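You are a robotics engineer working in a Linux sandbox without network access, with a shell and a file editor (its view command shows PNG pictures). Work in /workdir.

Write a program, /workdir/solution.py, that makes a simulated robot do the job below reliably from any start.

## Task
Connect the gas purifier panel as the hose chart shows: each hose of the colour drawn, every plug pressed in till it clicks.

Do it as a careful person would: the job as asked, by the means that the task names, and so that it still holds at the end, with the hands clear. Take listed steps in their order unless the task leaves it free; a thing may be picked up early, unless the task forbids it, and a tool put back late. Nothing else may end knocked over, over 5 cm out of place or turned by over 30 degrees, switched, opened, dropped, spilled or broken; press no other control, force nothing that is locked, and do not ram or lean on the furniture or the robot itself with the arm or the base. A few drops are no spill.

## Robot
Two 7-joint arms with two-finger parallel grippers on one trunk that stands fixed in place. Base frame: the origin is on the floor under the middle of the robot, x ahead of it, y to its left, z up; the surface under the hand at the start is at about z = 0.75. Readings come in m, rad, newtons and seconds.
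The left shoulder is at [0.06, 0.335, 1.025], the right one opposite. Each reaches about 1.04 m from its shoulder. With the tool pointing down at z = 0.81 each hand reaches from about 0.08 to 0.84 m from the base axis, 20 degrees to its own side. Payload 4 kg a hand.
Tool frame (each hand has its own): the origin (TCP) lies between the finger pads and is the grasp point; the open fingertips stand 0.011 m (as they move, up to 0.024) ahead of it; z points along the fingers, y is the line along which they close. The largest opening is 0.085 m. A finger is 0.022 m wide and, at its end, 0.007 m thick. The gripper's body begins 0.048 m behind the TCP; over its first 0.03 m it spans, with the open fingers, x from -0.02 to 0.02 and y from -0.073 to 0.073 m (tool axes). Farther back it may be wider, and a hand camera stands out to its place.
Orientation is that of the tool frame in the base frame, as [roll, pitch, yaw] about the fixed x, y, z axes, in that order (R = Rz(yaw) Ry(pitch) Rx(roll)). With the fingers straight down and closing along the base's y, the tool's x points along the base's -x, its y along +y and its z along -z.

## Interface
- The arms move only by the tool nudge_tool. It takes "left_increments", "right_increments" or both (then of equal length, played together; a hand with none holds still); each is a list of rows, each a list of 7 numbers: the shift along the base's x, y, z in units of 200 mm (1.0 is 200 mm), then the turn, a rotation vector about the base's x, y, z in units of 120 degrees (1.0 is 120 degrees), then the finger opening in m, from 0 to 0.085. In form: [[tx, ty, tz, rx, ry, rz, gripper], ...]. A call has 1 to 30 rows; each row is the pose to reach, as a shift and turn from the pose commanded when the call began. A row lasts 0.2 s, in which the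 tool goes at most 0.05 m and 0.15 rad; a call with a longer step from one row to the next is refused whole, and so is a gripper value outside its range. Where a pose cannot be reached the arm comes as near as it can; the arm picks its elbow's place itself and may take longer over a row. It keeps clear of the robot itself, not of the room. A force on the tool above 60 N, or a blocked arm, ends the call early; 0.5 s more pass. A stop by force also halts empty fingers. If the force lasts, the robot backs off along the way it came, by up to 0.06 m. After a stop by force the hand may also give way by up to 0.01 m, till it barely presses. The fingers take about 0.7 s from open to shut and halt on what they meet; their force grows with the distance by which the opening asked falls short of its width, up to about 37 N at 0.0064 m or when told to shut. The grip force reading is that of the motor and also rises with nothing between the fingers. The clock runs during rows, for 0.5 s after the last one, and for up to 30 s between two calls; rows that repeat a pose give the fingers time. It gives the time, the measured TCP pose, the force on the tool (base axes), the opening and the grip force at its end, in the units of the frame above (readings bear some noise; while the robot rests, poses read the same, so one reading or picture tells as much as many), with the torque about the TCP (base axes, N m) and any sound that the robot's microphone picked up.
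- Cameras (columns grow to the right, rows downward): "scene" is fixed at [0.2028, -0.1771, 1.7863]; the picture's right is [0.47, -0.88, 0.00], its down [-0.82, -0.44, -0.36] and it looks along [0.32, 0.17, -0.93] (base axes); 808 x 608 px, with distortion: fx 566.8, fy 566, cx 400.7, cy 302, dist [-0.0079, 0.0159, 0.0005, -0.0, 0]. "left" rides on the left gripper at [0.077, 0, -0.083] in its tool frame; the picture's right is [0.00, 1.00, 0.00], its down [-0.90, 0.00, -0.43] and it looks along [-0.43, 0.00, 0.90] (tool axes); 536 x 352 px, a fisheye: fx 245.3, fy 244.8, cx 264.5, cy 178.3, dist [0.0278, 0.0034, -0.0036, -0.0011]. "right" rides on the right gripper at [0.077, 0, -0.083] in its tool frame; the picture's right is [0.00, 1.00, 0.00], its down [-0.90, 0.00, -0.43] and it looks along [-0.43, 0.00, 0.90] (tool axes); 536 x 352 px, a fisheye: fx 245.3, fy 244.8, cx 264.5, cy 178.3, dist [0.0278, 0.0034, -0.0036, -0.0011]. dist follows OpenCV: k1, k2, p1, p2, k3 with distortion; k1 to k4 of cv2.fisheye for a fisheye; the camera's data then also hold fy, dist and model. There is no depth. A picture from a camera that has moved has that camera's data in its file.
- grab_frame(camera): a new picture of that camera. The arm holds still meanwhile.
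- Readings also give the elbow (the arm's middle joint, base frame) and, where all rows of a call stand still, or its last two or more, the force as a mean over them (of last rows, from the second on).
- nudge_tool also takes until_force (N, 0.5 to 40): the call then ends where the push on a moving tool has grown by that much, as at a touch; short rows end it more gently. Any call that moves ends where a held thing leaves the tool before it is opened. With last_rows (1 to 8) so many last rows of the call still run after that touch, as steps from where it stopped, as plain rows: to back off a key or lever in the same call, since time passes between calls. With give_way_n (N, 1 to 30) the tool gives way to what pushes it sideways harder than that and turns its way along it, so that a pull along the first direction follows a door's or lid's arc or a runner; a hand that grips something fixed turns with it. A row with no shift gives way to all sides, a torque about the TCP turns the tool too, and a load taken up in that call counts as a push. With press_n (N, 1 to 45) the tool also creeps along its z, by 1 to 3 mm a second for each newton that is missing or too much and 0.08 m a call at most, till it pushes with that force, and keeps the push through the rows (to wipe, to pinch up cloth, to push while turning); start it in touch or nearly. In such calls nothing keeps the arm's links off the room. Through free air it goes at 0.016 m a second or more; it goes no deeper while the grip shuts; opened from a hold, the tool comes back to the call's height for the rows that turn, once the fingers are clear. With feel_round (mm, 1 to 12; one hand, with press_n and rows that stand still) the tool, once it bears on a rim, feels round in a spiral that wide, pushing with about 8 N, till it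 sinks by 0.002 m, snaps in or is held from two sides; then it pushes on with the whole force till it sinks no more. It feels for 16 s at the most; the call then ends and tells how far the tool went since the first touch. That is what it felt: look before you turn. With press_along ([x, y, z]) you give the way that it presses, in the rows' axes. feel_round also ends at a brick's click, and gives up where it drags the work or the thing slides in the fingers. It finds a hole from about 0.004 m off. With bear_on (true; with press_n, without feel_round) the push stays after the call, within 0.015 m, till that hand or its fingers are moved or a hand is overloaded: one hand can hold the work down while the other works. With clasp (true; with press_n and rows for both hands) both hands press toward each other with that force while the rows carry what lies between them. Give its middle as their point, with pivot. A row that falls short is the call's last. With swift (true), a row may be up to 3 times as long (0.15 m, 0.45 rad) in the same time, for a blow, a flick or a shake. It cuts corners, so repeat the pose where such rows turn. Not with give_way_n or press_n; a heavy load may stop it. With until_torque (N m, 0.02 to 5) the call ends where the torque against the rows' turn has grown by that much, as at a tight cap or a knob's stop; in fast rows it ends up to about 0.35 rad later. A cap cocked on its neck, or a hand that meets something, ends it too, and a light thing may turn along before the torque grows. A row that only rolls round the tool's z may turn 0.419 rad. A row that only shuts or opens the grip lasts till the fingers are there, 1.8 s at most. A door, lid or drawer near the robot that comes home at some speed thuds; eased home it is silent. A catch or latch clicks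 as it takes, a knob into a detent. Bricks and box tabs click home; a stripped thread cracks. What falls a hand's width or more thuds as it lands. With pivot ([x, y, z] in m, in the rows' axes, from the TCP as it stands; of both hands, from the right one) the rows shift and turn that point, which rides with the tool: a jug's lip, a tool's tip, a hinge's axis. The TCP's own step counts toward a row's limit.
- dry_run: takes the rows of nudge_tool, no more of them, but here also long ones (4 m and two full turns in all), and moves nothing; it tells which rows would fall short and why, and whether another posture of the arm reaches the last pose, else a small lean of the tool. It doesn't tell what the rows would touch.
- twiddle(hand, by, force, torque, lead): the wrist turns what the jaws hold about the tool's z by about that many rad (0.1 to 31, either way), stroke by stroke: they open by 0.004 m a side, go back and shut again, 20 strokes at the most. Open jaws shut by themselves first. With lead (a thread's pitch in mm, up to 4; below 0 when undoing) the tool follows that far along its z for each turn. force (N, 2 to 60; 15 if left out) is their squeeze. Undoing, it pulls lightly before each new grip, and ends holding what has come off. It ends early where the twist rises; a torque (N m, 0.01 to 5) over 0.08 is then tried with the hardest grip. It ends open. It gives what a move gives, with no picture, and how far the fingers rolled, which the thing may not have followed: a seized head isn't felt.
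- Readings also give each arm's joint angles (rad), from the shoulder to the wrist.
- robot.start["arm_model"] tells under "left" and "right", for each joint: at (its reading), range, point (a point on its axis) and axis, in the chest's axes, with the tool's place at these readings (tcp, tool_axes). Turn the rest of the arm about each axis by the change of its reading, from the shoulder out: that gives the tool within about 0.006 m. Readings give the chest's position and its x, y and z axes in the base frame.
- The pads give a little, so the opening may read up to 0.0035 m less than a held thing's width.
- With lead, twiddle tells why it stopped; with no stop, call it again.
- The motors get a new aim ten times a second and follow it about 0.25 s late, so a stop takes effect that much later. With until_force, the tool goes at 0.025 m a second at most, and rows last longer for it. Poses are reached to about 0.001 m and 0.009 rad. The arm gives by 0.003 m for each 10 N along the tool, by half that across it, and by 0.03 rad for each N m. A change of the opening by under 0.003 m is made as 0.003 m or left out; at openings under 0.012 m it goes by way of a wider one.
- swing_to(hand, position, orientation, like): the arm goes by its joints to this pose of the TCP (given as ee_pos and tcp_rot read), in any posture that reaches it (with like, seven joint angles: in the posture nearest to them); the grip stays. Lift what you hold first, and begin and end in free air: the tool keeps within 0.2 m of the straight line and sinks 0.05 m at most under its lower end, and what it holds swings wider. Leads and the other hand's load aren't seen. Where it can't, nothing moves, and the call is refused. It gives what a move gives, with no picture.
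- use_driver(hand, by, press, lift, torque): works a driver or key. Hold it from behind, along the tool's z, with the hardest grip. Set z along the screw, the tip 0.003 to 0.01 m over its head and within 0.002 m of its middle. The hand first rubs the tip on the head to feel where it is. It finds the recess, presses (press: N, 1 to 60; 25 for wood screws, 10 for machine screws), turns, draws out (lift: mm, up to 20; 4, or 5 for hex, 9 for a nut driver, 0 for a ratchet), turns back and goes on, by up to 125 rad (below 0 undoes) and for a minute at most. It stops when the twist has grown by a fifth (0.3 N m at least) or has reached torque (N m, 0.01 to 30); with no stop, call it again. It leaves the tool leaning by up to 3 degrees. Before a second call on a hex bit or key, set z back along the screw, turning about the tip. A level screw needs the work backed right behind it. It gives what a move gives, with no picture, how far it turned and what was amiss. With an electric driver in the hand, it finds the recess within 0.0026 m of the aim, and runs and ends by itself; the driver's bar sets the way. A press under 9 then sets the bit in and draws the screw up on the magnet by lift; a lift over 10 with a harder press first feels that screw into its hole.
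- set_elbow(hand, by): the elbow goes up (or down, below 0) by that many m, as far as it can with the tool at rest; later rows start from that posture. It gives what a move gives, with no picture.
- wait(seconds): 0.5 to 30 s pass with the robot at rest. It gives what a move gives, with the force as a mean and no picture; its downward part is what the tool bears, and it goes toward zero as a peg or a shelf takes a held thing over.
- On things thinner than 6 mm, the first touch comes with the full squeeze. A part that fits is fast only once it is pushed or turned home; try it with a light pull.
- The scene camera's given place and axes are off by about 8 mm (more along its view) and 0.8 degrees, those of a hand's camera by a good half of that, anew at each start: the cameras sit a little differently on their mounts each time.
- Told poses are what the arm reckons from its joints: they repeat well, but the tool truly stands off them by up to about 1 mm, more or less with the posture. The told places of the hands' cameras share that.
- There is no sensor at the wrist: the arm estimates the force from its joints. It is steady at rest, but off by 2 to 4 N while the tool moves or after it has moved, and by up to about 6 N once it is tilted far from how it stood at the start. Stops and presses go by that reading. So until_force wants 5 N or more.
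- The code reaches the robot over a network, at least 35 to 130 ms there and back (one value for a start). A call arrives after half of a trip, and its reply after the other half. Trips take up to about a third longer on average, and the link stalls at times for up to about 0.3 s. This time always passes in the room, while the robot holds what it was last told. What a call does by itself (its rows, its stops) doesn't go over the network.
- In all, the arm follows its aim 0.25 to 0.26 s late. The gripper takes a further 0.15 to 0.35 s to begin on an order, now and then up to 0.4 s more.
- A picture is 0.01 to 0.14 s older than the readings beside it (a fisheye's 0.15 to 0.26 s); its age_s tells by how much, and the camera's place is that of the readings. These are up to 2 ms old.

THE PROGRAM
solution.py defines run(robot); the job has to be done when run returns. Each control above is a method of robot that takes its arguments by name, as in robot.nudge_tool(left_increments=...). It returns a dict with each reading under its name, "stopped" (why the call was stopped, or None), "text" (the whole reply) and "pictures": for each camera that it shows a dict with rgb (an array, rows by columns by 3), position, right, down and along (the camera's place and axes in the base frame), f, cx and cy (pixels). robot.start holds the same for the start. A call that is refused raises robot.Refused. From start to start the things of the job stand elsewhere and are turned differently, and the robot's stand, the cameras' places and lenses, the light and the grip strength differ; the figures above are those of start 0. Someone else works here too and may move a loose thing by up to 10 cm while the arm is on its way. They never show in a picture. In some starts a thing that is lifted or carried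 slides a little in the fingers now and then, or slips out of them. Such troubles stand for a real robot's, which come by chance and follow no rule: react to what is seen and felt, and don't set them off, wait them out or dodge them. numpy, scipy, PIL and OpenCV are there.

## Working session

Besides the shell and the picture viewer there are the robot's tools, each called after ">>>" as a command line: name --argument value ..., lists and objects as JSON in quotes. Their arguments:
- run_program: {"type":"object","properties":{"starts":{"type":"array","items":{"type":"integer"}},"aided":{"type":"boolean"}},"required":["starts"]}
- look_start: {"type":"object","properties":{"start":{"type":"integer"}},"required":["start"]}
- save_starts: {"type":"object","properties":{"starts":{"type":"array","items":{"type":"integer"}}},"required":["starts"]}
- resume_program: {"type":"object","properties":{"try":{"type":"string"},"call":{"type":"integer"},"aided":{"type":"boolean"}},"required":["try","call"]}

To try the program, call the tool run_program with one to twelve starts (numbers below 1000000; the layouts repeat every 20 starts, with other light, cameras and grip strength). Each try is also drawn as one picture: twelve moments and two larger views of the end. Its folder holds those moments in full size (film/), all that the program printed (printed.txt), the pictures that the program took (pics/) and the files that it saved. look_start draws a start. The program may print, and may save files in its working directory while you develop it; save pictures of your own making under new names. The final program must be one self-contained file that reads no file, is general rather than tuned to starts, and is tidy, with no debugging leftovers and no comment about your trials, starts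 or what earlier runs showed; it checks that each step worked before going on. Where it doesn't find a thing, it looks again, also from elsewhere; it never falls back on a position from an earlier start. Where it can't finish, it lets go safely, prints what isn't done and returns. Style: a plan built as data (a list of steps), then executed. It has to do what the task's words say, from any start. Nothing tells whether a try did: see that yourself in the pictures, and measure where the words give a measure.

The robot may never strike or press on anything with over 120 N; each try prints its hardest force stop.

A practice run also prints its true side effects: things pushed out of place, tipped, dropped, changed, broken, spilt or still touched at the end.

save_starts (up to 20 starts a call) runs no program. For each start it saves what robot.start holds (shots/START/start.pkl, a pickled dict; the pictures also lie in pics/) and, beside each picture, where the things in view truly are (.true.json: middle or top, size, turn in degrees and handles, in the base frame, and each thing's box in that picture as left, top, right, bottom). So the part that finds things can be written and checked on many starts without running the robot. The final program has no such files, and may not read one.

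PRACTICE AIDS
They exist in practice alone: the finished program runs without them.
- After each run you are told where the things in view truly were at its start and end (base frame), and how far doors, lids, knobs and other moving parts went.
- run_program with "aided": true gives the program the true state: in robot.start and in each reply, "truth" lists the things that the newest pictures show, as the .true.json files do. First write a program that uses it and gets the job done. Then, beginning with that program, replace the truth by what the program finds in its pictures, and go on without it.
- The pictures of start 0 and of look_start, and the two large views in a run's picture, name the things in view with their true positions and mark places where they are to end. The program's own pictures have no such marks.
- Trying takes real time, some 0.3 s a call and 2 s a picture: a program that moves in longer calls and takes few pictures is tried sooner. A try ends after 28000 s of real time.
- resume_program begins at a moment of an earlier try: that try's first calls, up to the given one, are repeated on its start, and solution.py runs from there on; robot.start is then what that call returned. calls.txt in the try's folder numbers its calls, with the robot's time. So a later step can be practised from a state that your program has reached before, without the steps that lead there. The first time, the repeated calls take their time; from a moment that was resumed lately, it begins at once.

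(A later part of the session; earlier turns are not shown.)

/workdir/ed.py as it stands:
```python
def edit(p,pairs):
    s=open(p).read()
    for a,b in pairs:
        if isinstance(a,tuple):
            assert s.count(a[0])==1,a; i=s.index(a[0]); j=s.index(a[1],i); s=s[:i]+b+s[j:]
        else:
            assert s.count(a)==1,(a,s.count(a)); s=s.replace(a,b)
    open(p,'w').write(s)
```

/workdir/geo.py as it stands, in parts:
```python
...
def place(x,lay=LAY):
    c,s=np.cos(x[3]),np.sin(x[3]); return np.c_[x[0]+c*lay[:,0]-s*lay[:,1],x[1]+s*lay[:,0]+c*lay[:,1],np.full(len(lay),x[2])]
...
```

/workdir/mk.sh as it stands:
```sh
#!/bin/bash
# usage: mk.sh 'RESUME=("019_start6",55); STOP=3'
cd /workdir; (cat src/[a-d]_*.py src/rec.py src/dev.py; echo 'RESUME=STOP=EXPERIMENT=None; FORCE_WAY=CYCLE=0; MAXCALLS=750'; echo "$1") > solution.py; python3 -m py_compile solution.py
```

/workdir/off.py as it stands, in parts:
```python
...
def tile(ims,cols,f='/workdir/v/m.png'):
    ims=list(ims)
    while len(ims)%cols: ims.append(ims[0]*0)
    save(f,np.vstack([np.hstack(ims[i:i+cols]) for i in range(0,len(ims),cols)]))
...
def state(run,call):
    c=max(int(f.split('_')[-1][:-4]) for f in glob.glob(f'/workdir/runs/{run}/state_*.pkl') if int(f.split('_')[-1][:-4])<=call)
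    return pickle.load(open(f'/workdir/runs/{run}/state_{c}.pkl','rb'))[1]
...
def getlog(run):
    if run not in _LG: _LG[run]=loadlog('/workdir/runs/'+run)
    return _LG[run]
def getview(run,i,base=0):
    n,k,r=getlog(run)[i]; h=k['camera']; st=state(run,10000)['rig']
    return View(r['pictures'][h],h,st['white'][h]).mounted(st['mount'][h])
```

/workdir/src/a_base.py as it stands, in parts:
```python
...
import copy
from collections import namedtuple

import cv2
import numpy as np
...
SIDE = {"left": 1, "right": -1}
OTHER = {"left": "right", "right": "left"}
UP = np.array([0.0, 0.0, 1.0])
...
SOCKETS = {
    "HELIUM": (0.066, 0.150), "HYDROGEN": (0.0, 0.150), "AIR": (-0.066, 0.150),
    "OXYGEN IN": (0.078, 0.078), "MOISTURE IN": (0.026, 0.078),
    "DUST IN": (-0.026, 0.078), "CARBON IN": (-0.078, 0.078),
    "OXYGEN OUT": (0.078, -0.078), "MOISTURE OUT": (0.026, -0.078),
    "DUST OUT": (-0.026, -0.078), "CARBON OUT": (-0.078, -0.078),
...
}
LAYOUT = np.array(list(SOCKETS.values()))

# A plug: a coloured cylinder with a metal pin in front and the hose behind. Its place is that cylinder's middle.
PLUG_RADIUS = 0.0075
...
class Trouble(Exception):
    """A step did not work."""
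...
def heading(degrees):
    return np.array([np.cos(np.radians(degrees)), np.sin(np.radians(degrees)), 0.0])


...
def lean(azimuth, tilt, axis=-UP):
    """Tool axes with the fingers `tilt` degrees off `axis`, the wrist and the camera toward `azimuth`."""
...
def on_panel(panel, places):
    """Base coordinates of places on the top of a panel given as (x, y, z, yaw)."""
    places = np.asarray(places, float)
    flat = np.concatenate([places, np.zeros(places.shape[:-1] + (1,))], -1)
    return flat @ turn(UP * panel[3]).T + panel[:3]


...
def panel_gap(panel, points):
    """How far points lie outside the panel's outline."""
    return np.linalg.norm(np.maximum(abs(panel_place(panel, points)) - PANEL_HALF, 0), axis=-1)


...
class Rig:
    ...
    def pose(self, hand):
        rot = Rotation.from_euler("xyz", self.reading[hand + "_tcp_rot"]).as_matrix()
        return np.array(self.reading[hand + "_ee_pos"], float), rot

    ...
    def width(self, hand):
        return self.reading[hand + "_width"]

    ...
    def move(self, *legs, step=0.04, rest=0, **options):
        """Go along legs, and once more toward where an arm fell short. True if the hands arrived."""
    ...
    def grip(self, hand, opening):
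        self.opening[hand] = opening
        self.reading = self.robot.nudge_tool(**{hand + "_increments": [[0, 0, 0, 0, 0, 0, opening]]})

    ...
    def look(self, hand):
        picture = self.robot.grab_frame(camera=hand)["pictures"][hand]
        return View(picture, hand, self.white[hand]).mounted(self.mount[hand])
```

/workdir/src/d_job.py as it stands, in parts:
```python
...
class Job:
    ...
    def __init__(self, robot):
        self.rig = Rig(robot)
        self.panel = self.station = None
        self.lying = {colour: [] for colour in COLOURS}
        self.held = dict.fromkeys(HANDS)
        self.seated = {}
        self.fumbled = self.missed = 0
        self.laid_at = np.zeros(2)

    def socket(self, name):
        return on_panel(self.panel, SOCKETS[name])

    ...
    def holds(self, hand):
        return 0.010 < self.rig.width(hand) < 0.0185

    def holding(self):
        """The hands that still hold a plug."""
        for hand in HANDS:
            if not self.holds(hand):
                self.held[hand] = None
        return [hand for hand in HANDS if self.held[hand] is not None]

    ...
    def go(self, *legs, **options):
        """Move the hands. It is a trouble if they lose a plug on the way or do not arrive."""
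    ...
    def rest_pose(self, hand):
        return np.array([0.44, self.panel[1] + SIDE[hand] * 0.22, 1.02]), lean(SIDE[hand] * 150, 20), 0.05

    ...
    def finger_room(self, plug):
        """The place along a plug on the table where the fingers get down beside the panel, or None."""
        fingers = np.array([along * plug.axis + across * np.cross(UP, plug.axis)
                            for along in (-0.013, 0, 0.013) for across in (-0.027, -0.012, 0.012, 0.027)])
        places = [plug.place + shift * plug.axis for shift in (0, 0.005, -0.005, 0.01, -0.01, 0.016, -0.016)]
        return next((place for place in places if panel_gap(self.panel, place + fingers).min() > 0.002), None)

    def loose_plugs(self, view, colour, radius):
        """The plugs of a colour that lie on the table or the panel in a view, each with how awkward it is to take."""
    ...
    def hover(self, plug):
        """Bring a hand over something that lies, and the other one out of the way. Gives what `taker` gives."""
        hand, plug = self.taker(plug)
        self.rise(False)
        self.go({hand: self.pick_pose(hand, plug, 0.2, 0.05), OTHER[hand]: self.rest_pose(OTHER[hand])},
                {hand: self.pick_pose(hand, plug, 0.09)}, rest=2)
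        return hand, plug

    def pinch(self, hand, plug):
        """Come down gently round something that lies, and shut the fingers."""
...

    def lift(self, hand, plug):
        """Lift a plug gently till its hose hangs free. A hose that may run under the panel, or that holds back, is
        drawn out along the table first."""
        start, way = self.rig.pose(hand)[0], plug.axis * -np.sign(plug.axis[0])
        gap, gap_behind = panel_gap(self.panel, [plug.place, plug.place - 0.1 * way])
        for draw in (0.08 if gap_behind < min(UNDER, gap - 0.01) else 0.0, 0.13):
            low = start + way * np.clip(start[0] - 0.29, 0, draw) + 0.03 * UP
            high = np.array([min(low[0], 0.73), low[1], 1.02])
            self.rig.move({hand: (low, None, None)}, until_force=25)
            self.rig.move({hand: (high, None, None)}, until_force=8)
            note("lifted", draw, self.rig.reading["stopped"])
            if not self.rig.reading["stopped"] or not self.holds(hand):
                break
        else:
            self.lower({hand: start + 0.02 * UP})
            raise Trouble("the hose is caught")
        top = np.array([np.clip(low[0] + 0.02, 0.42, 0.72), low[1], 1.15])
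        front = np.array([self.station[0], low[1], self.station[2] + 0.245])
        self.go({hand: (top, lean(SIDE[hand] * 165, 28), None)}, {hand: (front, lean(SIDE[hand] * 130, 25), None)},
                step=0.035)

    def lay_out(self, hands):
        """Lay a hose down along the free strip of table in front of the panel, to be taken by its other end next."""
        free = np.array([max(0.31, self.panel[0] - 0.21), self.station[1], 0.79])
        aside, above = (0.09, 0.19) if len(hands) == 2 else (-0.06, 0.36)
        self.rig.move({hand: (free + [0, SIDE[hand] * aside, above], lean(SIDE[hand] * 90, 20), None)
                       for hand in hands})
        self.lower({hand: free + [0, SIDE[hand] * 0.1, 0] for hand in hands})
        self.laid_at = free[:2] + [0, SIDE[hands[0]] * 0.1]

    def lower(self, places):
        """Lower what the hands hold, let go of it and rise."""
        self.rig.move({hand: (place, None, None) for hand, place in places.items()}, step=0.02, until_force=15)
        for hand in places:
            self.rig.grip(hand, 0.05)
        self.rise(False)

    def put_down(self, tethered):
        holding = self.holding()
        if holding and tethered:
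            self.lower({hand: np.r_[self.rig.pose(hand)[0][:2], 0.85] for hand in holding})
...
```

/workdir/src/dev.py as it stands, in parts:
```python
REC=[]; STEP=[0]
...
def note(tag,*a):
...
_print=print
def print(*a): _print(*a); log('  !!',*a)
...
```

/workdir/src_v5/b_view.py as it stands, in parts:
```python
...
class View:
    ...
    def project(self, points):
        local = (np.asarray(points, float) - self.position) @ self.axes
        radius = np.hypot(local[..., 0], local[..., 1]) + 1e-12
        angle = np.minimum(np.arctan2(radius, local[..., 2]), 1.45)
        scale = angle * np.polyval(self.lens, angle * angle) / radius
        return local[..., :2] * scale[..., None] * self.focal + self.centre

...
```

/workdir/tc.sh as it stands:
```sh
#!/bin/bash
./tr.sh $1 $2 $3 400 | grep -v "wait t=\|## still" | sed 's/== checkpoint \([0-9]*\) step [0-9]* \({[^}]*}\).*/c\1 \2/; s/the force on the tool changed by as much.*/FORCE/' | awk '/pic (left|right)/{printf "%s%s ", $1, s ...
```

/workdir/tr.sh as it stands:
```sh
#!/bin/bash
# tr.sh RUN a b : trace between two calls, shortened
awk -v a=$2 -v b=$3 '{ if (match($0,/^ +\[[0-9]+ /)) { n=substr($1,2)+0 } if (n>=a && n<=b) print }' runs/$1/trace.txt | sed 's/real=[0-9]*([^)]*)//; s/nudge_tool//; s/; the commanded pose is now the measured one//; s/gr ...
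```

```bash
cd /workdir; cat > ex_draw.py <<'E'
def grabat(job,xy,colour='brown'):
    rig=job.rig
    seen=min(job.lying[colour],key=lambda p:np.linalg.norm(p.place[:2]-xy))
    hand,seen=job.hover(seen)
    plug=min((p for c,p in job.loose_plugs(rig.look(hand),colour,0.12)),key=lambda p:np.linalg.norm(p.place[:2]-xy))
    job.pinch(hand,plug._replace(place=job.finger_room(plug))); job.held[hand]=job.ASKEW
    return hand,plug
def show(job,hand,tag,colour='brown'):
    r=job.rig.reading; T=[t['centre'] for t in REC[0].truth if colour in t['name'] and 'plug' in t['name']]
    near=sorted(T,key=lambda c:np.linalg.norm(np.array(c)-job.rig.pose(hand)[0]))[1:2]
    _print(tag,np.round(r[hand+'_ee_pos'],3).tolist(),r[hand+'_contact_force'],near,[c[:2] for c in T if 0.7995<c[2]<0.803][:2],r.get('heard') or '',(r['stopped'] or '')[:25])
def steps(job,hand,way,n,size=0.015,**k):
    for i in range(n):
        job.rig.move({hand:(job.rig.pose(hand)[0]+np.array(way)*size,None,None)},**k); show(job,hand,i)
E
./mk.sh "$(cat ex_draw.py)
MAXCALLS=200; UNDER=0.0; RESUME=('033_start59',84)
def EXPERIMENT(job):
    hand,plug=grabat(job,np.array([0.416,0.238]))
    steps(job,hand,UP,1,0.01); steps(job,hand,plug.axis,8,until_force=25); steps(job,hand,UP,6,0.04,until_force=8); job.rig.look(hand)
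"
```

```text
(no output)
```

>>> resume_program --try "033_start59" --call 84 --aided true

```text
start 59: the program ran to its end; ended at 183 s after 24 calls; force stops 0; side effects: hose brown0 b is still touched; picture: runs/036_start59/film.png
truly, at the start (base frame, m): brown gas hose middle [0.501, 0.24, 0.753]; brown hose plug middle [0.424, 0.277, 0.757], turned -102.0 degrees; brown hose plug middle [0.416, 0.238, 0.757], turned -102.0 degrees; brown gas hose middle [0.47, -0.167, 0.753]; brown hose plug middle [0.412, -0.104, 0.757], turned -124.0 degrees; brown hose plug middle [0.39, -0.138, 0.757], turned -124.0 degrees; brown gas hose middle [0.855, -0.253, 0.755]; brown hose plug middle [0.773, -0.228, 0.758], turned -93.0 degrees; brown hose plug middle [0.771, -0.269, 0.757], turned -94.0 degrees; red gas hose middle [0.695, 0.378, 0.753]; red hose plug middle [0.616, 0.41, 0.757], turned -99.0 degrees; red hose plug middle [0.61, 0.371, 0.757], turned -99.0 degrees; red gas hose middle [0.78, -0.225, 0.753]; red hose plug middle [0.697, -0.203, 0.757], turned -91.0 degrees; red hose plug middle [0.697, -0.243, 0.757], turned -92.0 degrees; blue gas hose middle [0.81, 0.343, 0.753]
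truly, at the end (base frame, m): brown gas hose middle [0.434, 0.231, 0.794]; brown hose plug middle [0.538, 0.274, 0.76], turned 146.0 degrees; brown hose plug middle [0.316, 0.258, 0.87], turned -103.0 degrees; brown gas hose middle [0.47, -0.167, 0.753]; brown hose plug middle [0.412, -0.104, 0.757], turned -124.0 degrees; brown hose plug middle [0.39, -0.138, 0.757], turned -124.0 degrees; brown gas hose middle [0.7, -0.039, 0.834]; brown hose plug middle [0.665, -0.013, 0.801], turned -106.0 degrees; brown hose plug middle [0.655, -0.086, 0.801], turned 30.0 degrees; red gas hose middle [0.695, 0.378, 0.753]; red hose plug middle [0.616, 0.41, 0.757], turned -99.0 degrees; red hose plug middle [0.61, 0.371, 0.757], turned -99.0 degrees; red gas hose middle [0.78, -0.226, 0.753]; red hose plug middle [0.697, -0.203, 0.757], turned -91.0 degrees; red hose plug middle [0.697, -0.243, 0.758], turned -92.0 degrees; blue gas hose middle [0.81, 0.343, 0.753]
0 [0.419, 0.237, 0.785] [-0.2, 0.9, -1.2] [[0.424, 0.277, 0.758]] [[0.669, -0.015], [0.657, -0.087]]  
0 [0.404, 0.241, 0.785] [2.0, -0.3, -0.4] [[0.422, 0.278, 0.758]] [[0.669, -0.015], [0.657, -0.087]]  
1 [0.39, 0.244, 0.786] [1.3, -0.2, 0.4] [[0.412, 0.285, 0.758]] [[0.669, -0.015], [0.657, -0.087]]  
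2 [0.376, 0.247, 0.786] [3.4, -1.0, -0.7] [[0.405, 0.29, 0.758]] [[0.669, -0.015], [0.657, -0.087]]  
3 [0.362, 0.25, 0.786] [4.5, -1.1, -2.4] [[0.409, 0.292, 0.758]] [[0.669, -0.015], [0.657, -0.087]]  
4 [0.35, 0.253, 0.787] [7.3, -1.6, -2.3] [[0.422, 0.297, 0.758]] [[0.669, -0.015], [0.657, -0.087]]  
5 [0.333, 0.257, 0.786] [6.1, -2.5, -0.8] [[0.451, 0.309, 0.758]] [[0.669, -0.015], [0.657, -0.087]]  
6 [0.321, 0.26, 0.786] [16.2, -4.8, -1.2] [[0.506, 0.325, 0.758]] [[0.669, -0.015], [0.657, -0.087]]  
7 [0.306, 0.263, 0.786] [17.8, -3.7, -0.4] [[0.544, 0.31, 0.758]] [[0.668, -0.014], [0.656, -0.086]]  
0 [0.305, 0.263, 0.826] [-1.7, 0.8, 1.5] [[0.546, 0.286, 0.759]] [[0.667, -0.014], [0.656, -0.086]]  
1 [0.306, 0.263, 0.839] [2.6, -0.4, -2.4] [[0.547, 0.286, 0.759]] [[0.667, -0.014], [0.656, -0.086]]  stopped in row 1 (left ha
2 [0.31, 0.262, 0.856] [3.5, -0.7, 0.0] [[0.546, 0.282, 0.759]] [[0.667, -0.014], [0.656, -0.086]]  stopped in row 2 (left ha
3 [0.314, 0.26, 0.868] [5.2, -1.5, -4.0] [[0.546, 0.282, 0.759]] [[0.667, -0.014], [0.656, -0.086]]  stopped in row 1 (left ha
4 [0.317, 0.259, 0.883] [3.1, -1.4, -3.3] [[0.54, 0.275, 0.76]] [[0.665, -0.014], [0.656, -0.086]]  stopped in row 2 (left ha
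5 [0.319, 0.258, 0.888] [4.9, -2.4, -4.8] [[0.538, 0.274, 0.76]] [[0.665, -0.013], [0.655, -0.086]]  stopped in row 1 (left ha
```

```bash
cd /workdir; ./mk.sh "
MAXCALLS=200; UNDER=0.0; RESUME=('033_start59',91)
def EXPERIMENT(job):
    rig=job.rig
    rig.move({'right':(np.array([0.36,0.08,0.92]),lean(-140,58),0.085)},rest=3,until_force=10); rig.look('right'); rig.look('left')
    rig.move({'right':(np.array([0.35,0.2,0.90]),lean(-150,62),0.085)},rest=3,until_force=10); rig.look('right')
    rig.move({'right':(np.array([0.35,0.28,0.88]),lean(-150,65),0.085)},rest=3,until_force=10); rig.look('right')
"
```

```text
(no output)
```

>>> resume_program --try "033_start59" --call 91

```text
start 59: the program ran to its end; ended at 186 s after 7 calls; force stops 0; side effects: hose brown0 a is still touched; picture: runs/037_start59/film.png
truly, at the start (base frame, m): brown gas hose middle [0.501, 0.24, 0.753]; brown hose plug middle [0.424, 0.277, 0.757], turned -102.0 degrees; brown hose plug middle [0.416, 0.238, 0.757], turned -102.0 degrees; brown gas hose middle [0.47, -0.167, 0.753]; brown hose plug middle [0.412, -0.104, 0.757], turned -124.0 degrees; brown hose plug middle [0.39, -0.138, 0.757], turned -124.0 degrees; brown gas hose middle [0.855, -0.253, 0.755]; brown hose plug middle [0.773, -0.228, 0.758], turned -93.0 degrees; brown hose plug middle [0.771, -0.269, 0.757], turned -94.0 degrees; red gas hose middle [0.695, 0.378, 0.753]; red hose plug middle [0.616, 0.41, 0.757], turned -99.0 degrees; red hose plug middle [0.61, 0.371, 0.757], turned -99.0 degrees; red gas hose middle [0.78, -0.225, 0.753]; red hose plug middle [0.697, -0.203, 0.757], turned -91.0 degrees; red hose plug middle [0.697, -0.243, 0.757], turned -92.0 degrees;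 blue gas hose middle [0.81, 0.343, 0.753]
truly, at the end (base frame, m): brown gas hose middle [0.485, 0.255, 1.11]; brown hose plug middle [0.434, 0.277, 1.218], turned -140.0 degrees; brown hose plug middle [0.473, 0.239, 0.971], turned 26.0 degrees; brown gas hose middle [0.47, -0.167, 0.753]; brown hose plug middle [0.412, -0.104, 0.757], turned -124.0 degrees; brown hose plug middle [0.39, -0.138, 0.757], turned -124.0 degrees; brown gas hose middle [0.664, 0.024, 0.834]; brown hose plug middle [0.629, 0.051, 0.801], turned -108.0 degrees; brown hose plug middle [0.618, -0.021, 0.801], turned 29.0 degrees; red gas hose middle [0.695, 0.378, 0.753]; red hose plug middle [0.616, 0.41, 0.757], turned -99.0 degrees; red hose plug middle [0.61, 0.371, 0.757], turned -99.0 degrees; red gas hose middle [0.78, -0.226, 0.753]; red hose plug middle [0.697, -0.203, 0.757], turned -91.0 degrees; red hose plug middle [0.697, -0.243, 0.758], turned -92.0 degrees; blue gas hose middle [0.81, 0.343, 0.753]
```

```bash
cd /workdir; python3 - <<'E'
from off import *
ims=[cv2.resize(np.clip(r['pictures'][k['camera']]['rgb']*1.4,0,255),None,fx=1.5,fy=1.5,interpolation=cv2.INTER_CUBIC) for n,k,r in getlog('037_start59') if n=='grab_frame']
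tile(ims,2)
E
```

```text
(no output)
```

View /workdir/v/m.png

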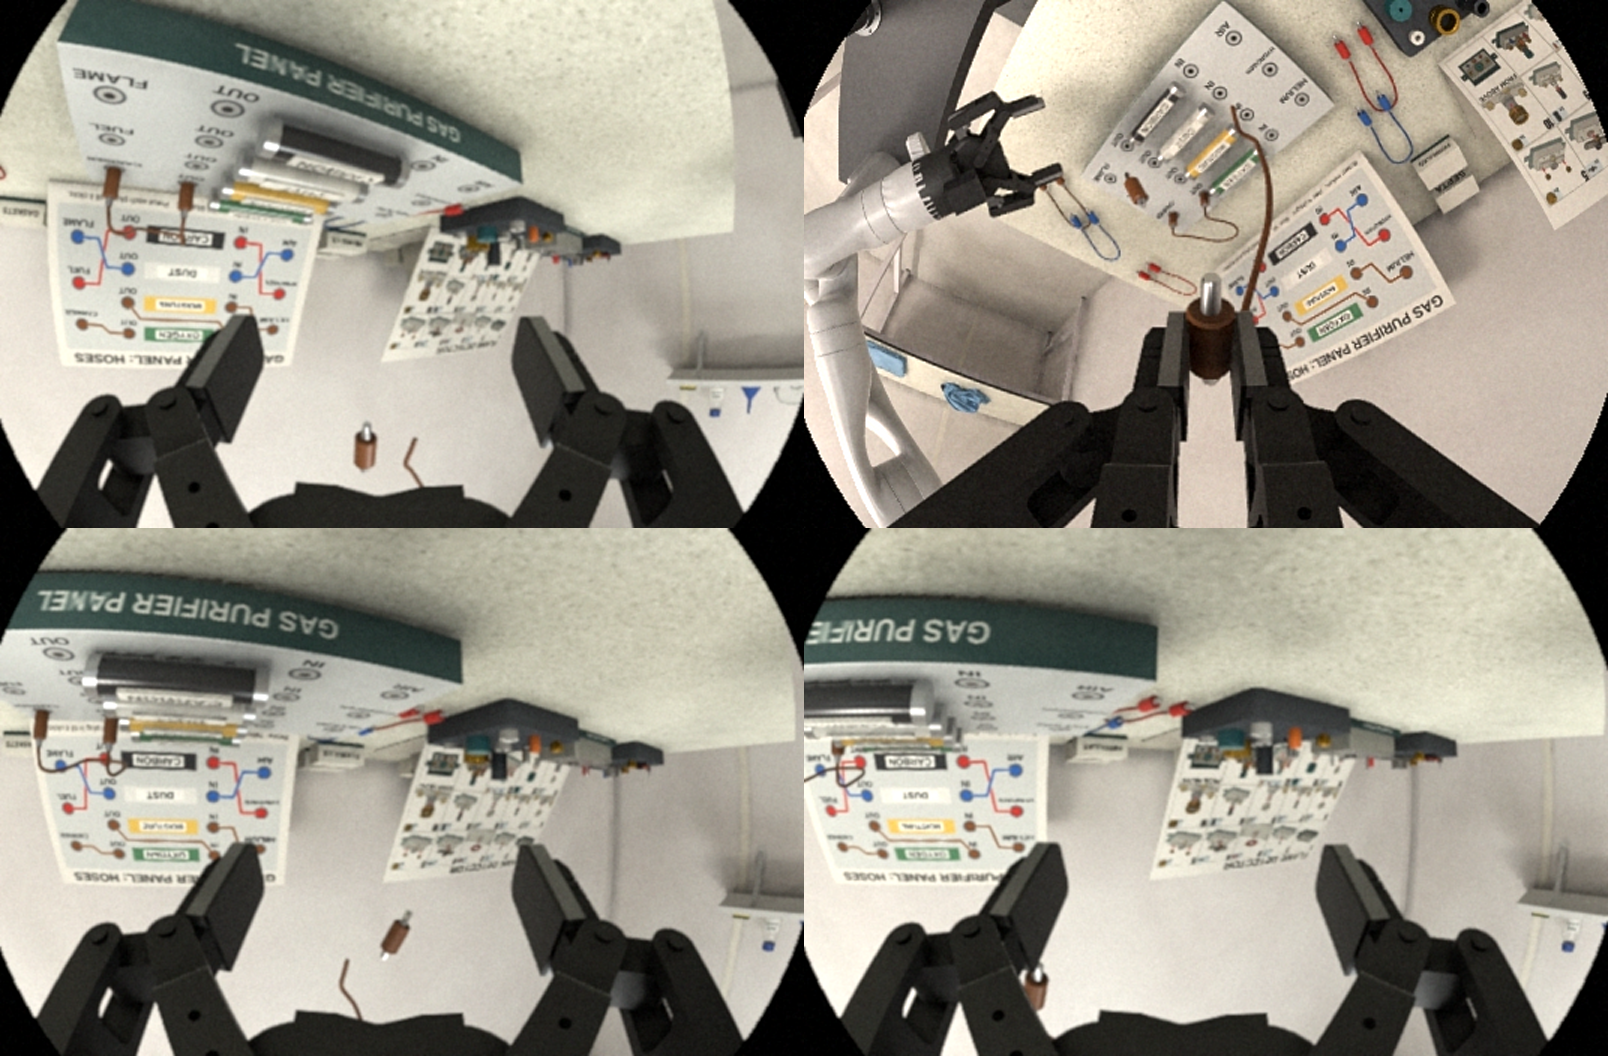

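```bash
cd /workdir; ./mk.sh "$(cat ex_draw.py)
MAXCALLS=200; UNDER=0.0; RESUME=('033_start59',84)
def EXPERIMENT(job):
    hand,plug=grabat(job,np.array([0.424,0.277]))
    steps(job,hand,UP,1,0.02); steps(job,hand,heading(110),8,0.02,until_force=25); job.rig.look(hand); steps(job,hand,UP,6,0.04,until_force=8); job.rig.look(hand)
"
```

```text
(no output)
```

>>> resume_program --try "033_start59" --call 84 --aided true

```text
start 59: the program ran to its end; ended at 182 s after 23 calls; force stops 0; side effects: hose brown0 a is still touched; picture: runs/038_start59/film.png
truly, at the start (base frame, m): brown gas hose middle [0.501, 0.24, 0.753]; brown hose plug middle [0.424, 0.277, 0.757], turned -102.0 degrees; brown hose plug middle [0.416, 0.238, 0.757], turned -102.0 degrees; brown gas hose middle [0.47, -0.167, 0.753]; brown hose plug middle [0.412, -0.104, 0.757], turned -124.0 degrees; brown hose plug middle [0.39, -0.138, 0.757], turned -124.0 degrees; brown gas hose middle [0.855, -0.253, 0.755]; brown hose plug middle [0.773, -0.228, 0.758], turned -93.0 degrees; brown hose plug middle [0.771, -0.269, 0.757], turned -94.0 degrees; red gas hose middle [0.695, 0.378, 0.753]; red hose plug middle [0.616, 0.41, 0.757], turned -99.0 degrees; red hose plug middle [0.61, 0.371, 0.757], turned -99.0 degrees; red gas hose middle [0.78, -0.225, 0.753]; red hose plug middle [0.697, -0.203, 0.757], turned -91.0 degrees; red hose plug middle [0.697, -0.243, 0.757], turned -92.0 degrees; blue gas hose middle [0.81, 0.343, 0.753]
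truly, at the end (base frame, m): brown gas hose middle [0.448, 0.316, 0.805]; brown hose plug middle [0.376, 0.409, 0.889], turned -104.0 degrees; brown hose plug middle [0.437, 0.231, 0.759], turned -82.0 degrees; brown gas hose middle [0.47, -0.167, 0.753]; brown hose plug middle [0.412, -0.104, 0.757], turned -124.0 degrees; brown hose plug middle [0.39, -0.138, 0.757], turned -124.0 degrees; brown gas hose middle [0.688, -0.013, 0.835]; brown hose plug middle [0.652, 0.013, 0.801], turned -107.0 degrees; brown hose plug middle [0.642, -0.059, 0.801], turned 29.0 degrees; red gas hose middle [0.695, 0.378, 0.753]; red hose plug middle [0.616, 0.41, 0.757], turned -99.0 degrees; red hose plug middle [0.61, 0.371, 0.757], turned -99.0 degrees; red gas hose middle [0.78, -0.226, 0.753]; red hose plug middle [0.697, -0.203, 0.757], turned -91.0 degrees; red hose plug middle [0.697, -0.243, 0.758], turned -92.0 degrees; blue gas hose middle [0.81, 0.343, 0.753]
0 [0.427, 0.276, 0.796] [-1.3, 0.5, -2.4] [[0.416, 0.238, 0.758]] [[0.669, -0.015], [0.657, -0.087]]  
0 [0.42, 0.295, 0.796] [0.3, -1.1, 0.4] [[0.416, 0.238, 0.758]] [[0.669, -0.015], [0.657, -0.087]]  
1 [0.414, 0.314, 0.797] [-0.1, -2.2, 0.3] [[0.416, 0.238, 0.758]] [[0.669, -0.015], [0.657, -0.087]]  
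2 [0.407, 0.332, 0.796] [-0.3, -1.2, -0.6] [[0.416, 0.237, 0.758]] [[0.669, -0.015], [0.657, -0.087]]  
3 [0.4, 0.352, 0.796] [0.4, -2.8, -0.6] [[0.416, 0.235, 0.758]] [[0.669, -0.015], [0.657, -0.087]]  
4 [0.394, 0.37, 0.796] [1.9, -4.9, -0.7] [[0.417, 0.23, 0.758]] [[0.669, -0.015], [0.657, -0.087]]  
5 [0.387, 0.39, 0.797] [4.1, -10.1, -1.6] [[0.427, 0.206, 0.758]] [[0.669, -0.015], [0.657, -0.087]]  
6 [0.381, 0.406, 0.796] [7.4, -9.3, -1.7] [[0.442, 0.198, 0.759]] [[0.669, -0.015], [0.657, -0.087]]  
7 [0.375, 0.424, 0.797] [8.5, -15.7, -2.1] [[0.46, 0.195, 0.759]] [[0.669, -0.015], [0.657, -0.087]]  
0 [0.376, 0.422, 0.835] [7.7, -17.1, -7.5] [[0.454, 0.204, 0.759]] [[0.665, -0.008], [0.653, -0.08]]  
1 [0.374, 0.424, 0.873] [7.6, -14.5, -8.9] [[0.444, 0.218, 0.759]] [[0.658, 0.004], [0.647, -0.068]]  
2 [0.375, 0.423, 0.881] [0.7, -1.9, -3.4] [[0.438, 0.228, 0.759]] [[0.653, 0.012], [0.643, -0.06]]  stopped in row 1 (left ha
3 [0.375, 0.419, 0.89] [2.0, -5.5, -1.4] [[0.438, 0.228, 0.759]] [[0.653, 0.012], [0.643, -0.06]]  stopped in row 1 (left ha
4 [0.377, 0.414, 0.898] [2.8, -4.0, -5.1] [[0.438, 0.229, 0.759]] [[0.653, 0.012], [0.643, -0.06]]  stopped in row 1 (left ha
5 [0.379, 0.409, 0.907] [2.1, -4.9, -5.2] [[0.437, 0.231, 0.759]] [[0.652, 0.013], [0.642, -0.059]]  stopped in row 1 (left ha
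```

```bash
cd /workdir; python3 - <<'E'
from off import *
run='033_start59'; P=state(run,30)['panel']; ims=[]
# side silhouettes of the front cartridge from the two slanted survey views
for i in (13,14,16,17):
    v=getview(run,i); im=np.clip(v.rgb*1.3,0,255).astype(np.uint8).copy(); k=2.5; im=cv2.resize(im,None,fx=k,fy=k,interpolation=cv2.INTER_CUBIC)
    for aside in (-0.045,0,0.045):
        c=on_panel(P,(-0.078,aside))+0.013*UP; a=np.linspace(0,6.28,40)[:,None]
        for q in v.project(c+0.0115*(np.cos(a)*heading(np.degrees(P[3]))+np.sin(a)*UP)): cv2.circle(im,tuple(((q+0.5)*k).astype(int)),1,(255,0,255),-1)
    c=((v.project(on_panel(P,(-0.07,0)))+0.5)*k).astype(int); im=np.pad(im,((300,300),(300,300),(0,0))); ims.append(im[c[1]+50:c[1]+550,c[0]:c[0]+600])
tile(ims,2)
E
```

```text
(no output)
```

View /workdir/v/m.png

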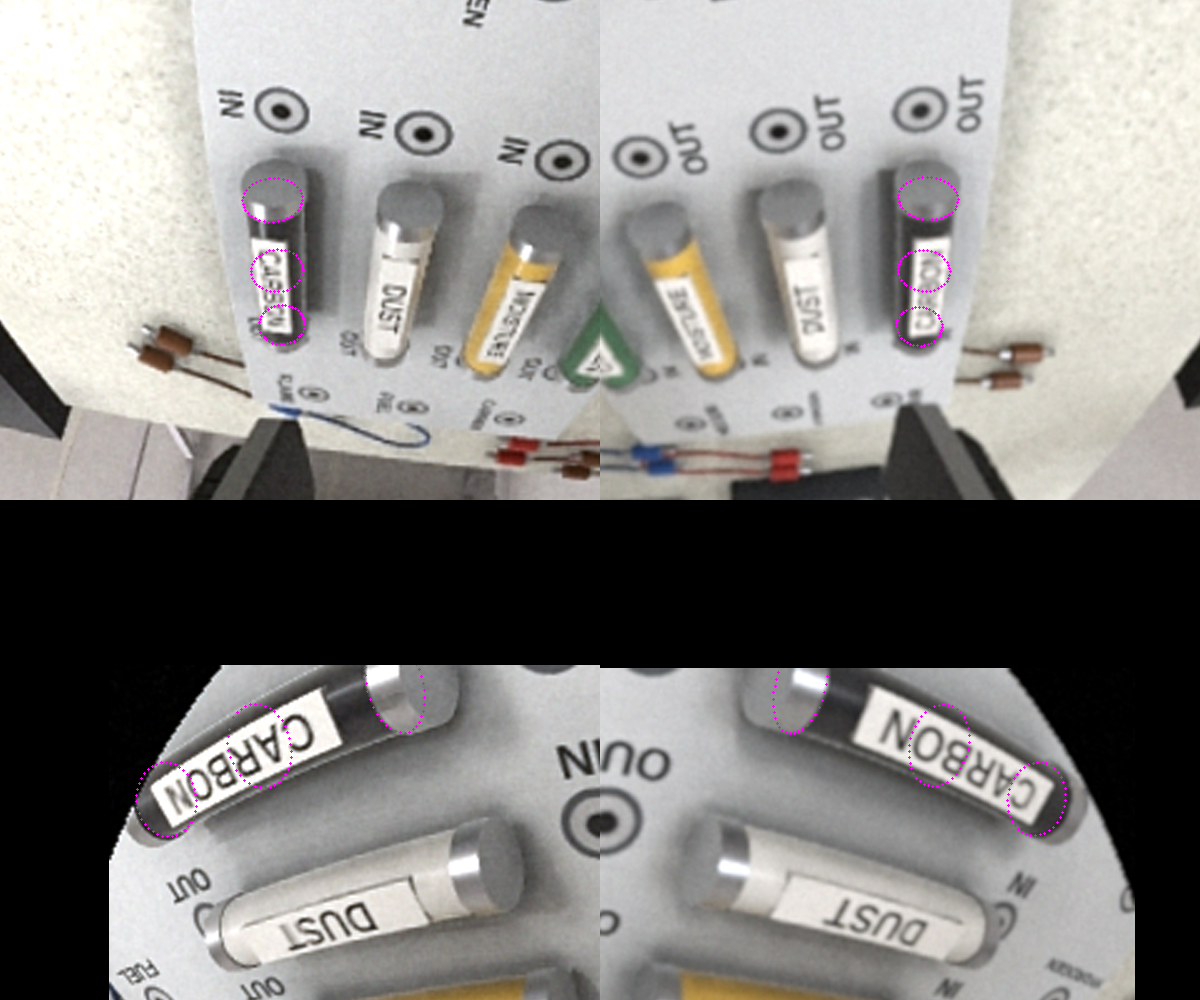

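```bash
cd /workdir; python3 - <<'E'
from ed import edit
edit('src/a_base.py',[('''LAYOUT = np.array(list(SOCKETS.values()))
''','''LAYOUT = np.array(list(SOCKETS.values()))
FRONT_CARTRIDGE = (-0.078, 0.0)
''')])
edit('src/d_job.py',[(('    def lift(self, hand, plug):','    def lay_out('),'''    def lift(self, hand, plug):
        """Lift a plug till its hose hangs free. A hose that may run under the panel is drawn out first."""
        start, way = self.rig.pose(hand)[0], plug.axis * -np.sign(plug.axis[0])
        gap, gap_behind = panel_gap(self.panel, [plug.place, plug.place - 0.1 * way])
        free = self.draw_up(hand, start, way, 0.08 if gap_behind < min(UNDER, gap - 0.01) else 0.0)
        if not free and gap < 0.15:
            self.rig.move({hand: (start + 0.01 * UP, None, None)}, until_force=15)
            with self.panel_tipped(OTHER[hand]):
                free = self.draw_up(hand, start, way, 0.12)
        if not free:
            self.lower({hand: start + 0.01 * UP})
            raise Trouble("the hose is caught")
        x, y, _ = self.rig.pose(hand)[0]
        top = np.array([np.clip(x + 0.02, 0.42, 0.72), y, 1.15])
        front = np.array([self.station[0], y, self.station[2] + 0.245])
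        self.go({hand: (top, lean(SIDE[hand] * 165, 28), None)}, {hand: (front, lean(SIDE[hand] * 130, 25), None)},
                step=0.035)

    def draw_up(self, hand, start, way, length):
        """Draw a hose so far along the table and then up, gently. False if it holds back."""
        low = start + way * np.clip(start[0] - 0.3, 0, length) + 0.03 * UP
        high = np.array([min(low[0], 0.73), low[1], 1.02])
        self.rig.move({hand: (low, None, None)}, {hand: (high, None, None)}, until_force=8)
        note("lifted", length, self.rig.reading["stopped"])
        return not (self.rig.reading["stopped"] and self.holds(hand))

    @contextmanager
    def panel_tipped(self, hand):
        """Hold the panel's front edge a little off the table, for a hose that is trapped under it."""
        place, rot = on_panel(self.panel, FRONT_CARTRIDGE), lean(SIDE[hand] * 90 + np.degrees(self.panel[3]), 0)
        try:
            self.go({hand: (place + 0.2 * UP, rot, 0.04)})
            self.go({hand: (place + 0.026 * UP, None, None)}, until_force=10)
            self.rig.grip(hand, 0)
            self.rig.move({hand: (place + 0.048 * UP, None, None)}, step=0.003)
            yield
        finally:
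            self.rig.move({hand: (place + 0.028 * UP, None, None)}, step=0.002, until_force=35)
            self.rig.grip(hand, 0.04)
            self.rig.move({hand: (place + 0.2 * UP, None, None)}, {hand: self.rest_pose(hand)})

''')])
edit('src/a_base.py',[('from collections import namedtuple\n','from collections import namedtuple\nfrom contextlib import contextmanager\n')])
E
./mk.sh 'MAXCALLS=60; UNDER=0.0; RESUME=("033_start59",84); STOP=5'
```

```text
(no output)
```

>>> resume_program --try "033_start59" --call 84 --aided true

```text
start 59: the program crashed; ended at 282 s after 65 calls; force stops 0; side effects: hose brown0 b is still touched; picture: runs/039_start59/film.png
truly, at the start (base frame, m): brown gas hose middle [0.501, 0.24, 0.753]; brown hose plug middle [0.424, 0.277, 0.757], turned -102.0 degrees; brown hose plug middle [0.416, 0.238, 0.757], turned -102.0 degrees; brown gas hose middle [0.47, -0.167, 0.753]; brown hose plug middle [0.412, -0.104, 0.757], turned -124.0 degrees; brown hose plug middle [0.39, -0.138, 0.757], turned -124.0 degrees; brown gas hose middle [0.855, -0.253, 0.755]; brown hose plug middle [0.773, -0.228, 0.758], turned -93.0 degrees; brown hose plug middle [0.771, -0.269, 0.757], turned -94.0 degrees; red gas hose middle [0.695, 0.378, 0.753]; red hose plug middle [0.616, 0.41, 0.757], turned -99.0 degrees; red hose plug middle [0.61, 0.371, 0.757], turned -99.0 degrees; red gas hose middle [0.78, -0.225, 0.753]; red hose plug middle [0.697, -0.203, 0.757], turned -91.0 degrees; red hose plug middle [0.697, -0.243, 0.757], turned -92.0 degrees; blue gas hose middle [0.81, 0.343, 0.753]
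truly, at the end (base frame, m): brown gas hose middle [0.702, 0.063, 0.877]; brown hose plug middle [0.667, 0.141, 0.801], turned -177.0 degrees; brown hose plug middle [0.674, -0.01, 0.861], turned -30.0 degrees; brown hose plug middle [0.39, -0.138, 0.757], turned -124.0 degrees; brown gas hose middle [0.701, -0.043, 0.834]; brown hose plug middle [0.666, -0.015, 0.801], turned -109.0 degrees; brown hose plug middle [0.654, -0.087, 0.801], turned 28.0 degrees; red gas hose middle [0.695, 0.378, 0.753]; red hose plug middle [0.616, 0.41, 0.757], turned -99.0 degrees; red hose plug middle [0.61, 0.371, 0.757], turned -99.0 degrees; red gas hose middle [0.78, -0.226, 0.753]; blue gas hose middle [0.81, 0.343, 0.753]; blue hose plug middle [0.727, 0.37, 0.757], turned -95.0 degrees; blue hose plug middle [0.728, 0.328, 0.757], turned -94.0 degrees; gas purifier panel middle [0.589, 0.063, 0.782], turned -90.0 degrees; hose chart middle [0.889, 0.084, 0.883], turned -85.0 degrees
too many calls
```

```bash
cd /workdir; ./tc.sh 039_start59 5 24 220 | grep -v "^c"; grep "## follow" runs/039_start59/trace.txt; cat > tw.py <<'E'
from off import *
lg=getlog(sys.argv[1])
for i,(n,k,r) in enumerate(lg[:int(sys.argv[3])]):
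    if i>=int(sys.argv[2]) and n!='grab_frame': print(i,[(t['centre']) for t in r.get('truth') or [] if 'brown' in t['name'] and 'plug' in t['name'] and (t['centre'][1]>0.15 or t['centre'][0]>0.6)])
E
python3 tw.py 039_start59 5 22
```

```text
[5  t=158.0  l:[0.427, 0.277, 0.776] w=0.0148 F=[-1.7, 0.0, 1.4]  ]
[6  t=163.5  l:[0.428, 0.276, 0.888] w=0.0148 F=[1.3, -0.9, -4.0] ["stopped in row 4 (left hand): FORCE
## lifted 0.0 stopped in row 4 (left hand): FORCE
[7  t=168.2  l:[0.426, 0.277, 0.786] w=0.0148 F=[-3.0, -1.1, 1.1]  ]
[8  t=170.4  r:[0.514, 0.063, 0.99] w=0.0405 F=[-1.0, -0.9, -0.5]  ]
[9  t=178.0  r:[0.515, 0.064, 0.816] w=0.0405 F=[0.3, -0.7, -1.4]  ]
[10  t=179.2  r:[0.514, 0.064, 0.817] w=0.0228 F=[-0.2, -0.8, -0.3]  ]
[11  t=181.4  r:[0.516, 0.063, 0.824] w=0.0228 F=[4.4, 3.5, -23.5]  ]
[12  t=183.2  r:[0.518, 0.061, 0.837] w=0.0228 F=[9.1, 2.0, -25.8]  ]
[13  t=197.2  l:[0.309, 0.299, 1.02] w=0.0148 F=[-1.1, -1.1, -0.9]  ]
## lifted 0.12 None
[14  t=199.9  r:[0.511, 0.061, 0.822] w=0.0228 F=[1.7, -4.6, -22.3]  ]
[15  t=201.3  r:[0.512, 0.064, 0.823] w=0.0228 F=[-4.6, -7.9, -19.1]  ]
[16  t=203.4  r:[0.511, 0.064, 0.821] w=0.0405 F=[-0.5, -1.3, -0.9]  ]
[17  t=206.7  r:[0.443, -0.152, 1.029] w=0.0503 F=[-1.1, 1.7, 0.2]  ]
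[18  t=207.8  r:[0.44, -0.157, 1.02] w=0.0503 F=[0.3, 0.2, 0.1]  ]
[19  t=210.3  l:[0.431, 0.299, 1.229] w=0.0148 F=[-0.7, 1.8, -2.3]  ]
[20  t=213.4  l:[0.404, 0.101, 1.23] w=0.0148 F=[-2.3, 2.1, -0.7] r:[0.56, -0.003, 1.034] w=0.0503 F=[0.0, -0.2, -1.0]  ]
[22r [24r 
  ## follow [0.59  0.064 0.79  0.   ] 0.58989614 [ 0.58997939  0.06349267  0.79       -0.00798944] [ 0.59266894  0.06300155  0.79041746 -0.00765996]
5 [[0.424, 0.277, 0.758], [0.416, 0.238, 0.757], [0.669, -0.015, 0.801], [0.657, -0.087, 0.801]]
6 [[0.424, 0.276, 0.87], [0.415, 0.234, 0.758], [0.669, -0.015, 0.801], [0.657, -0.087, 0.801]]
7 [[0.423, 0.278, 0.768], [0.416, 0.238, 0.758], [0.669, -0.015, 0.801], [0.657, -0.087, 0.801]]
8 [[0.424, 0.278, 0.768], [0.416, 0.238, 0.758], [0.669, -0.015, 0.801], [0.657, -0.087, 0.801]]
9 [[0.424, 0.278, 0.768], [0.416, 0.238, 0.758], [0.669, -0.015, 0.801], [0.657, -0.087, 0.801]]
10 [[0.424, 0.278, 0.768], [0.416, 0.238, 0.758], [0.669, -0.015, 0.801], [0.657, -0.087, 0.801]]
11 [[0.424, 0.278, 0.768], [0.417, 0.239, 0.758], [0.671, -0.016, 0.802], [0.659, -0.087, 0.802]]
12 [[0.424, 0.278, 0.767], [0.417, 0.239, 0.758], [0.673, -0.016, 0.803], [0.662, -0.088, 0.804]]
13 [[0.306, 0.3, 1.002], [0.367, 0.237, 0.772], [0.673, -0.016, 0.803], [0.661, -0.088, 0.804]]
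14 [[0.306, 0.299, 1.002], [0.37, 0.243, 0.772], [0.667, -0.016, 0.801], [0.656, -0.088, 0.801]]
15 [[0.306, 0.299, 1.002], [0.37, 0.243, 0.772], [0.667, -0.015, 0.801], [0.655, -0.087, 0.801]]
16 [[0.306, 0.299, 1.002], [0.37, 0.244, 0.772], [0.666, -0.015, 0.801], [0.654, -0.087, 0.801]]
17 [[0.306, 0.299, 1.002], [0.37, 0.244, 0.772], [0.666, -0.015, 0.801], [0.654, -0.087, 0.801]]
18 [[0.306, 0.299, 1.002], [0.37, 0.244, 0.772], [0.666, -0.015, 0.801], [0.654, -0.087, 0.801]]
19 [[0.434, 0.295, 1.212], [0.467, 0.22, 0.984], [0.666, -0.015, 0.801], [0.654, -0.087, 0.801]]
20 [[0.666, -0.015, 0.801], [0.654, -0.087, 0.801]]
21 [[0.666, -0.015, 0.801], [0.654, -0.087, 0.801]]
```

```bash
cd /workdir; python3 - <<'E'
from ed import edit
edit('src/d_job.py',[(('    def lift(self, hand, plug):','    def lay_out('),'''    def lift(self, hand, plug):
        """Lift a plug till its hose hangs free. A hose that may run under the panel is drawn out first."""
        start, way = self.rig.pose(hand)[0], plug.axis * -np.sign(plug.axis[0])
        gap, gap_behind = panel_gap(self.panel, [plug.place, plug.place - 0.1 * way])
        if not (self.draw_up(hand, start, way, 0.08 if gap_behind < min(0.025, gap - 0.01) else 0.0)
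                or gap < 0.15 and self.draw_from_under(hand, start, way)):
            self.lower({hand: start + 0.01 * UP})
            raise Trouble("the hose is caught")
        if hand not in self.holding():
            raise Trouble("the hose is not in the fingers")
        x, y, _ = self.rig.pose(hand)[0]
        top = np.array([max(x + 0.02, 0.42), y, 1.15])
        front = np.array([self.station[0], y, self.station[2] + 0.245])
        self.go({hand: (top, lean(SIDE[hand] * 165, 28), None)}, {hand: (front, lean(SIDE[hand] * 130, 25), None)},
                step=0.035)

    def draw_up(self, hand, start, way, length):
        """Draw a hose so far along the table and then up, gently. False if it holds back."""
        low = start + way * np.clip(start[0] - 0.3, 0, length) + 0.03 * UP
        high = np.array([min(low[0], 0.7), low[1], 1.06])
        self.rig.move({hand: (low, None, None)}, {hand: (high, None, None)}, until_force=8)
        note("lifted", length, self.rig.reading["stopped"])
        return not (self.rig.reading["stopped"] and self.holds(hand))

    def draw_from_under(self, hand, start, way):
        """Tip the panel up a little by its front cartridge, and draw out the hose trapped there. True if it came."""
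        rig, other, free = self.rig, OTHER[hand], False
        place, rot = on_panel(self.panel, FRONT_CARTRIDGE), lean(SIDE[other] * 90 + np.degrees(self.panel[3]), 0)
        rig.move({hand: (start + 0.01 * UP, None, None)}, until_force=15)
        rig.move({other: (place + 0.2 * UP, rot, 0.04)})
        if rig.move({other: (place + 0.026 * UP, rot, None)}, until_force=10):
            rig.grip(other, 0)
            rig.move({other: (place + 0.045 * UP, None, None)}, step=0.003)
            free = self.draw_up(hand, start, way, 0.12)
            rig.move({other: (place, None, None)}, step=0.002, until_force=20)
            rig.grip(other, 0.04)
        rig.move({other: (place + 0.2 * UP, None, None)}, {other: self.rest_pose(other)})
        return free

''')])
edit('src/a_base.py',[('from contextlib import contextmanager\n','')])
E
sed -n '/def rearrange/,/def lift/p' src/d_job.py
```

```text
    def rearrange(self, cord):
        """Take a hose by its cord and lay it out afresh."""
        hand, cord = self.hover(cord._replace(place=cord.place + 0.004 * UP))
        self.pinch(hand, cord)
        note("pinched", self.rig.width(hand))
        self.lift(hand, cord)
        self.lay_out([hand])

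    def lift(self, hand, plug):
```

```bash
cd /workdir; python3 - <<'E'
from ed import edit
edit('src/d_job.py',[('''        if hand not in self.holding():
            raise Trouble("the hose is not in the fingers")
''',''),
('''        return not (self.rig.reading["stopped"] and self.holds(hand))''','''        return not self.rig.reading["stopped"] or self.rig.width(hand) < 0.001'''),
('''        self.fumbled = self.missed = 0
        self.lift(hand, plug)
''','''        self.fumbled = self.missed = 0
        self.lift(hand, plug)
        if not self.holding():
            raise Trouble("a plug slipped out of the fingers")
''')])
E
grep -h -A1 "pinched" runs/0*/trace.txt | grep pinched | head -5; grep -h "left the\|slip" runs/0{27,30,33}*/trace.txt | grep -v '!!' | cut -c1-260 | head -5; ./mk.sh 'MAXCALLS=1000'
```

```text
  ## pinched 0.0027
  ## pinched 0.0031
      [155 nudge_tool t=253.4 real=362(+1.9) l:[0.309, 0.181, 0.837] w=0.0 F=[0.7, 0.0, 0.1] ['stopped in row 5 (left hand): the held thing left the tool; the commanded pose is now the measured one'] ]
      [261 nudge_tool t=403.0 real=599(+3.3) l:[0.552, 0.266, 0.88] w=0.0 F=[1.8, -0.2, 1.8] r:[0.544, 0.106, 0.847] w=0.0147 F=[-2.9, -0.9, 0.1] ['heard: thud', 'stopped in row 5 (left hand): the held thing left the tool; the commanded pose is now the measure
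      [23 nudge_tool t=56.4 real=80(+3.3) r:[0.762, -0.315, 0.912] w=0.0 F=[1.1, 1.1, 0.9] ['heard: thud', 'stopped in row 5 (right hand): the held thing left the tool; the commanded pose is now the measured one'] ]
      [24 nudge_tool t=56.3 real=82(+3.0) r:[0.77, -0.268, 0.92] w=0.0 F=[-1.2, -0.1, 0.4] ['heard: thud', 'stopped in row 5 (right hand): the held thing left the tool; the commanded pose is now the measured one'] ]
      [93 nudge_tool t=163.1 real=265(+2.1) l:[0.424, 0.276, 0.9] w=0.0 F=[-0.6, 1.1, -0.2] ['stopped in row 4 (left hand): the held thing left the tool; the commanded pose is now the measured one'] ]
```

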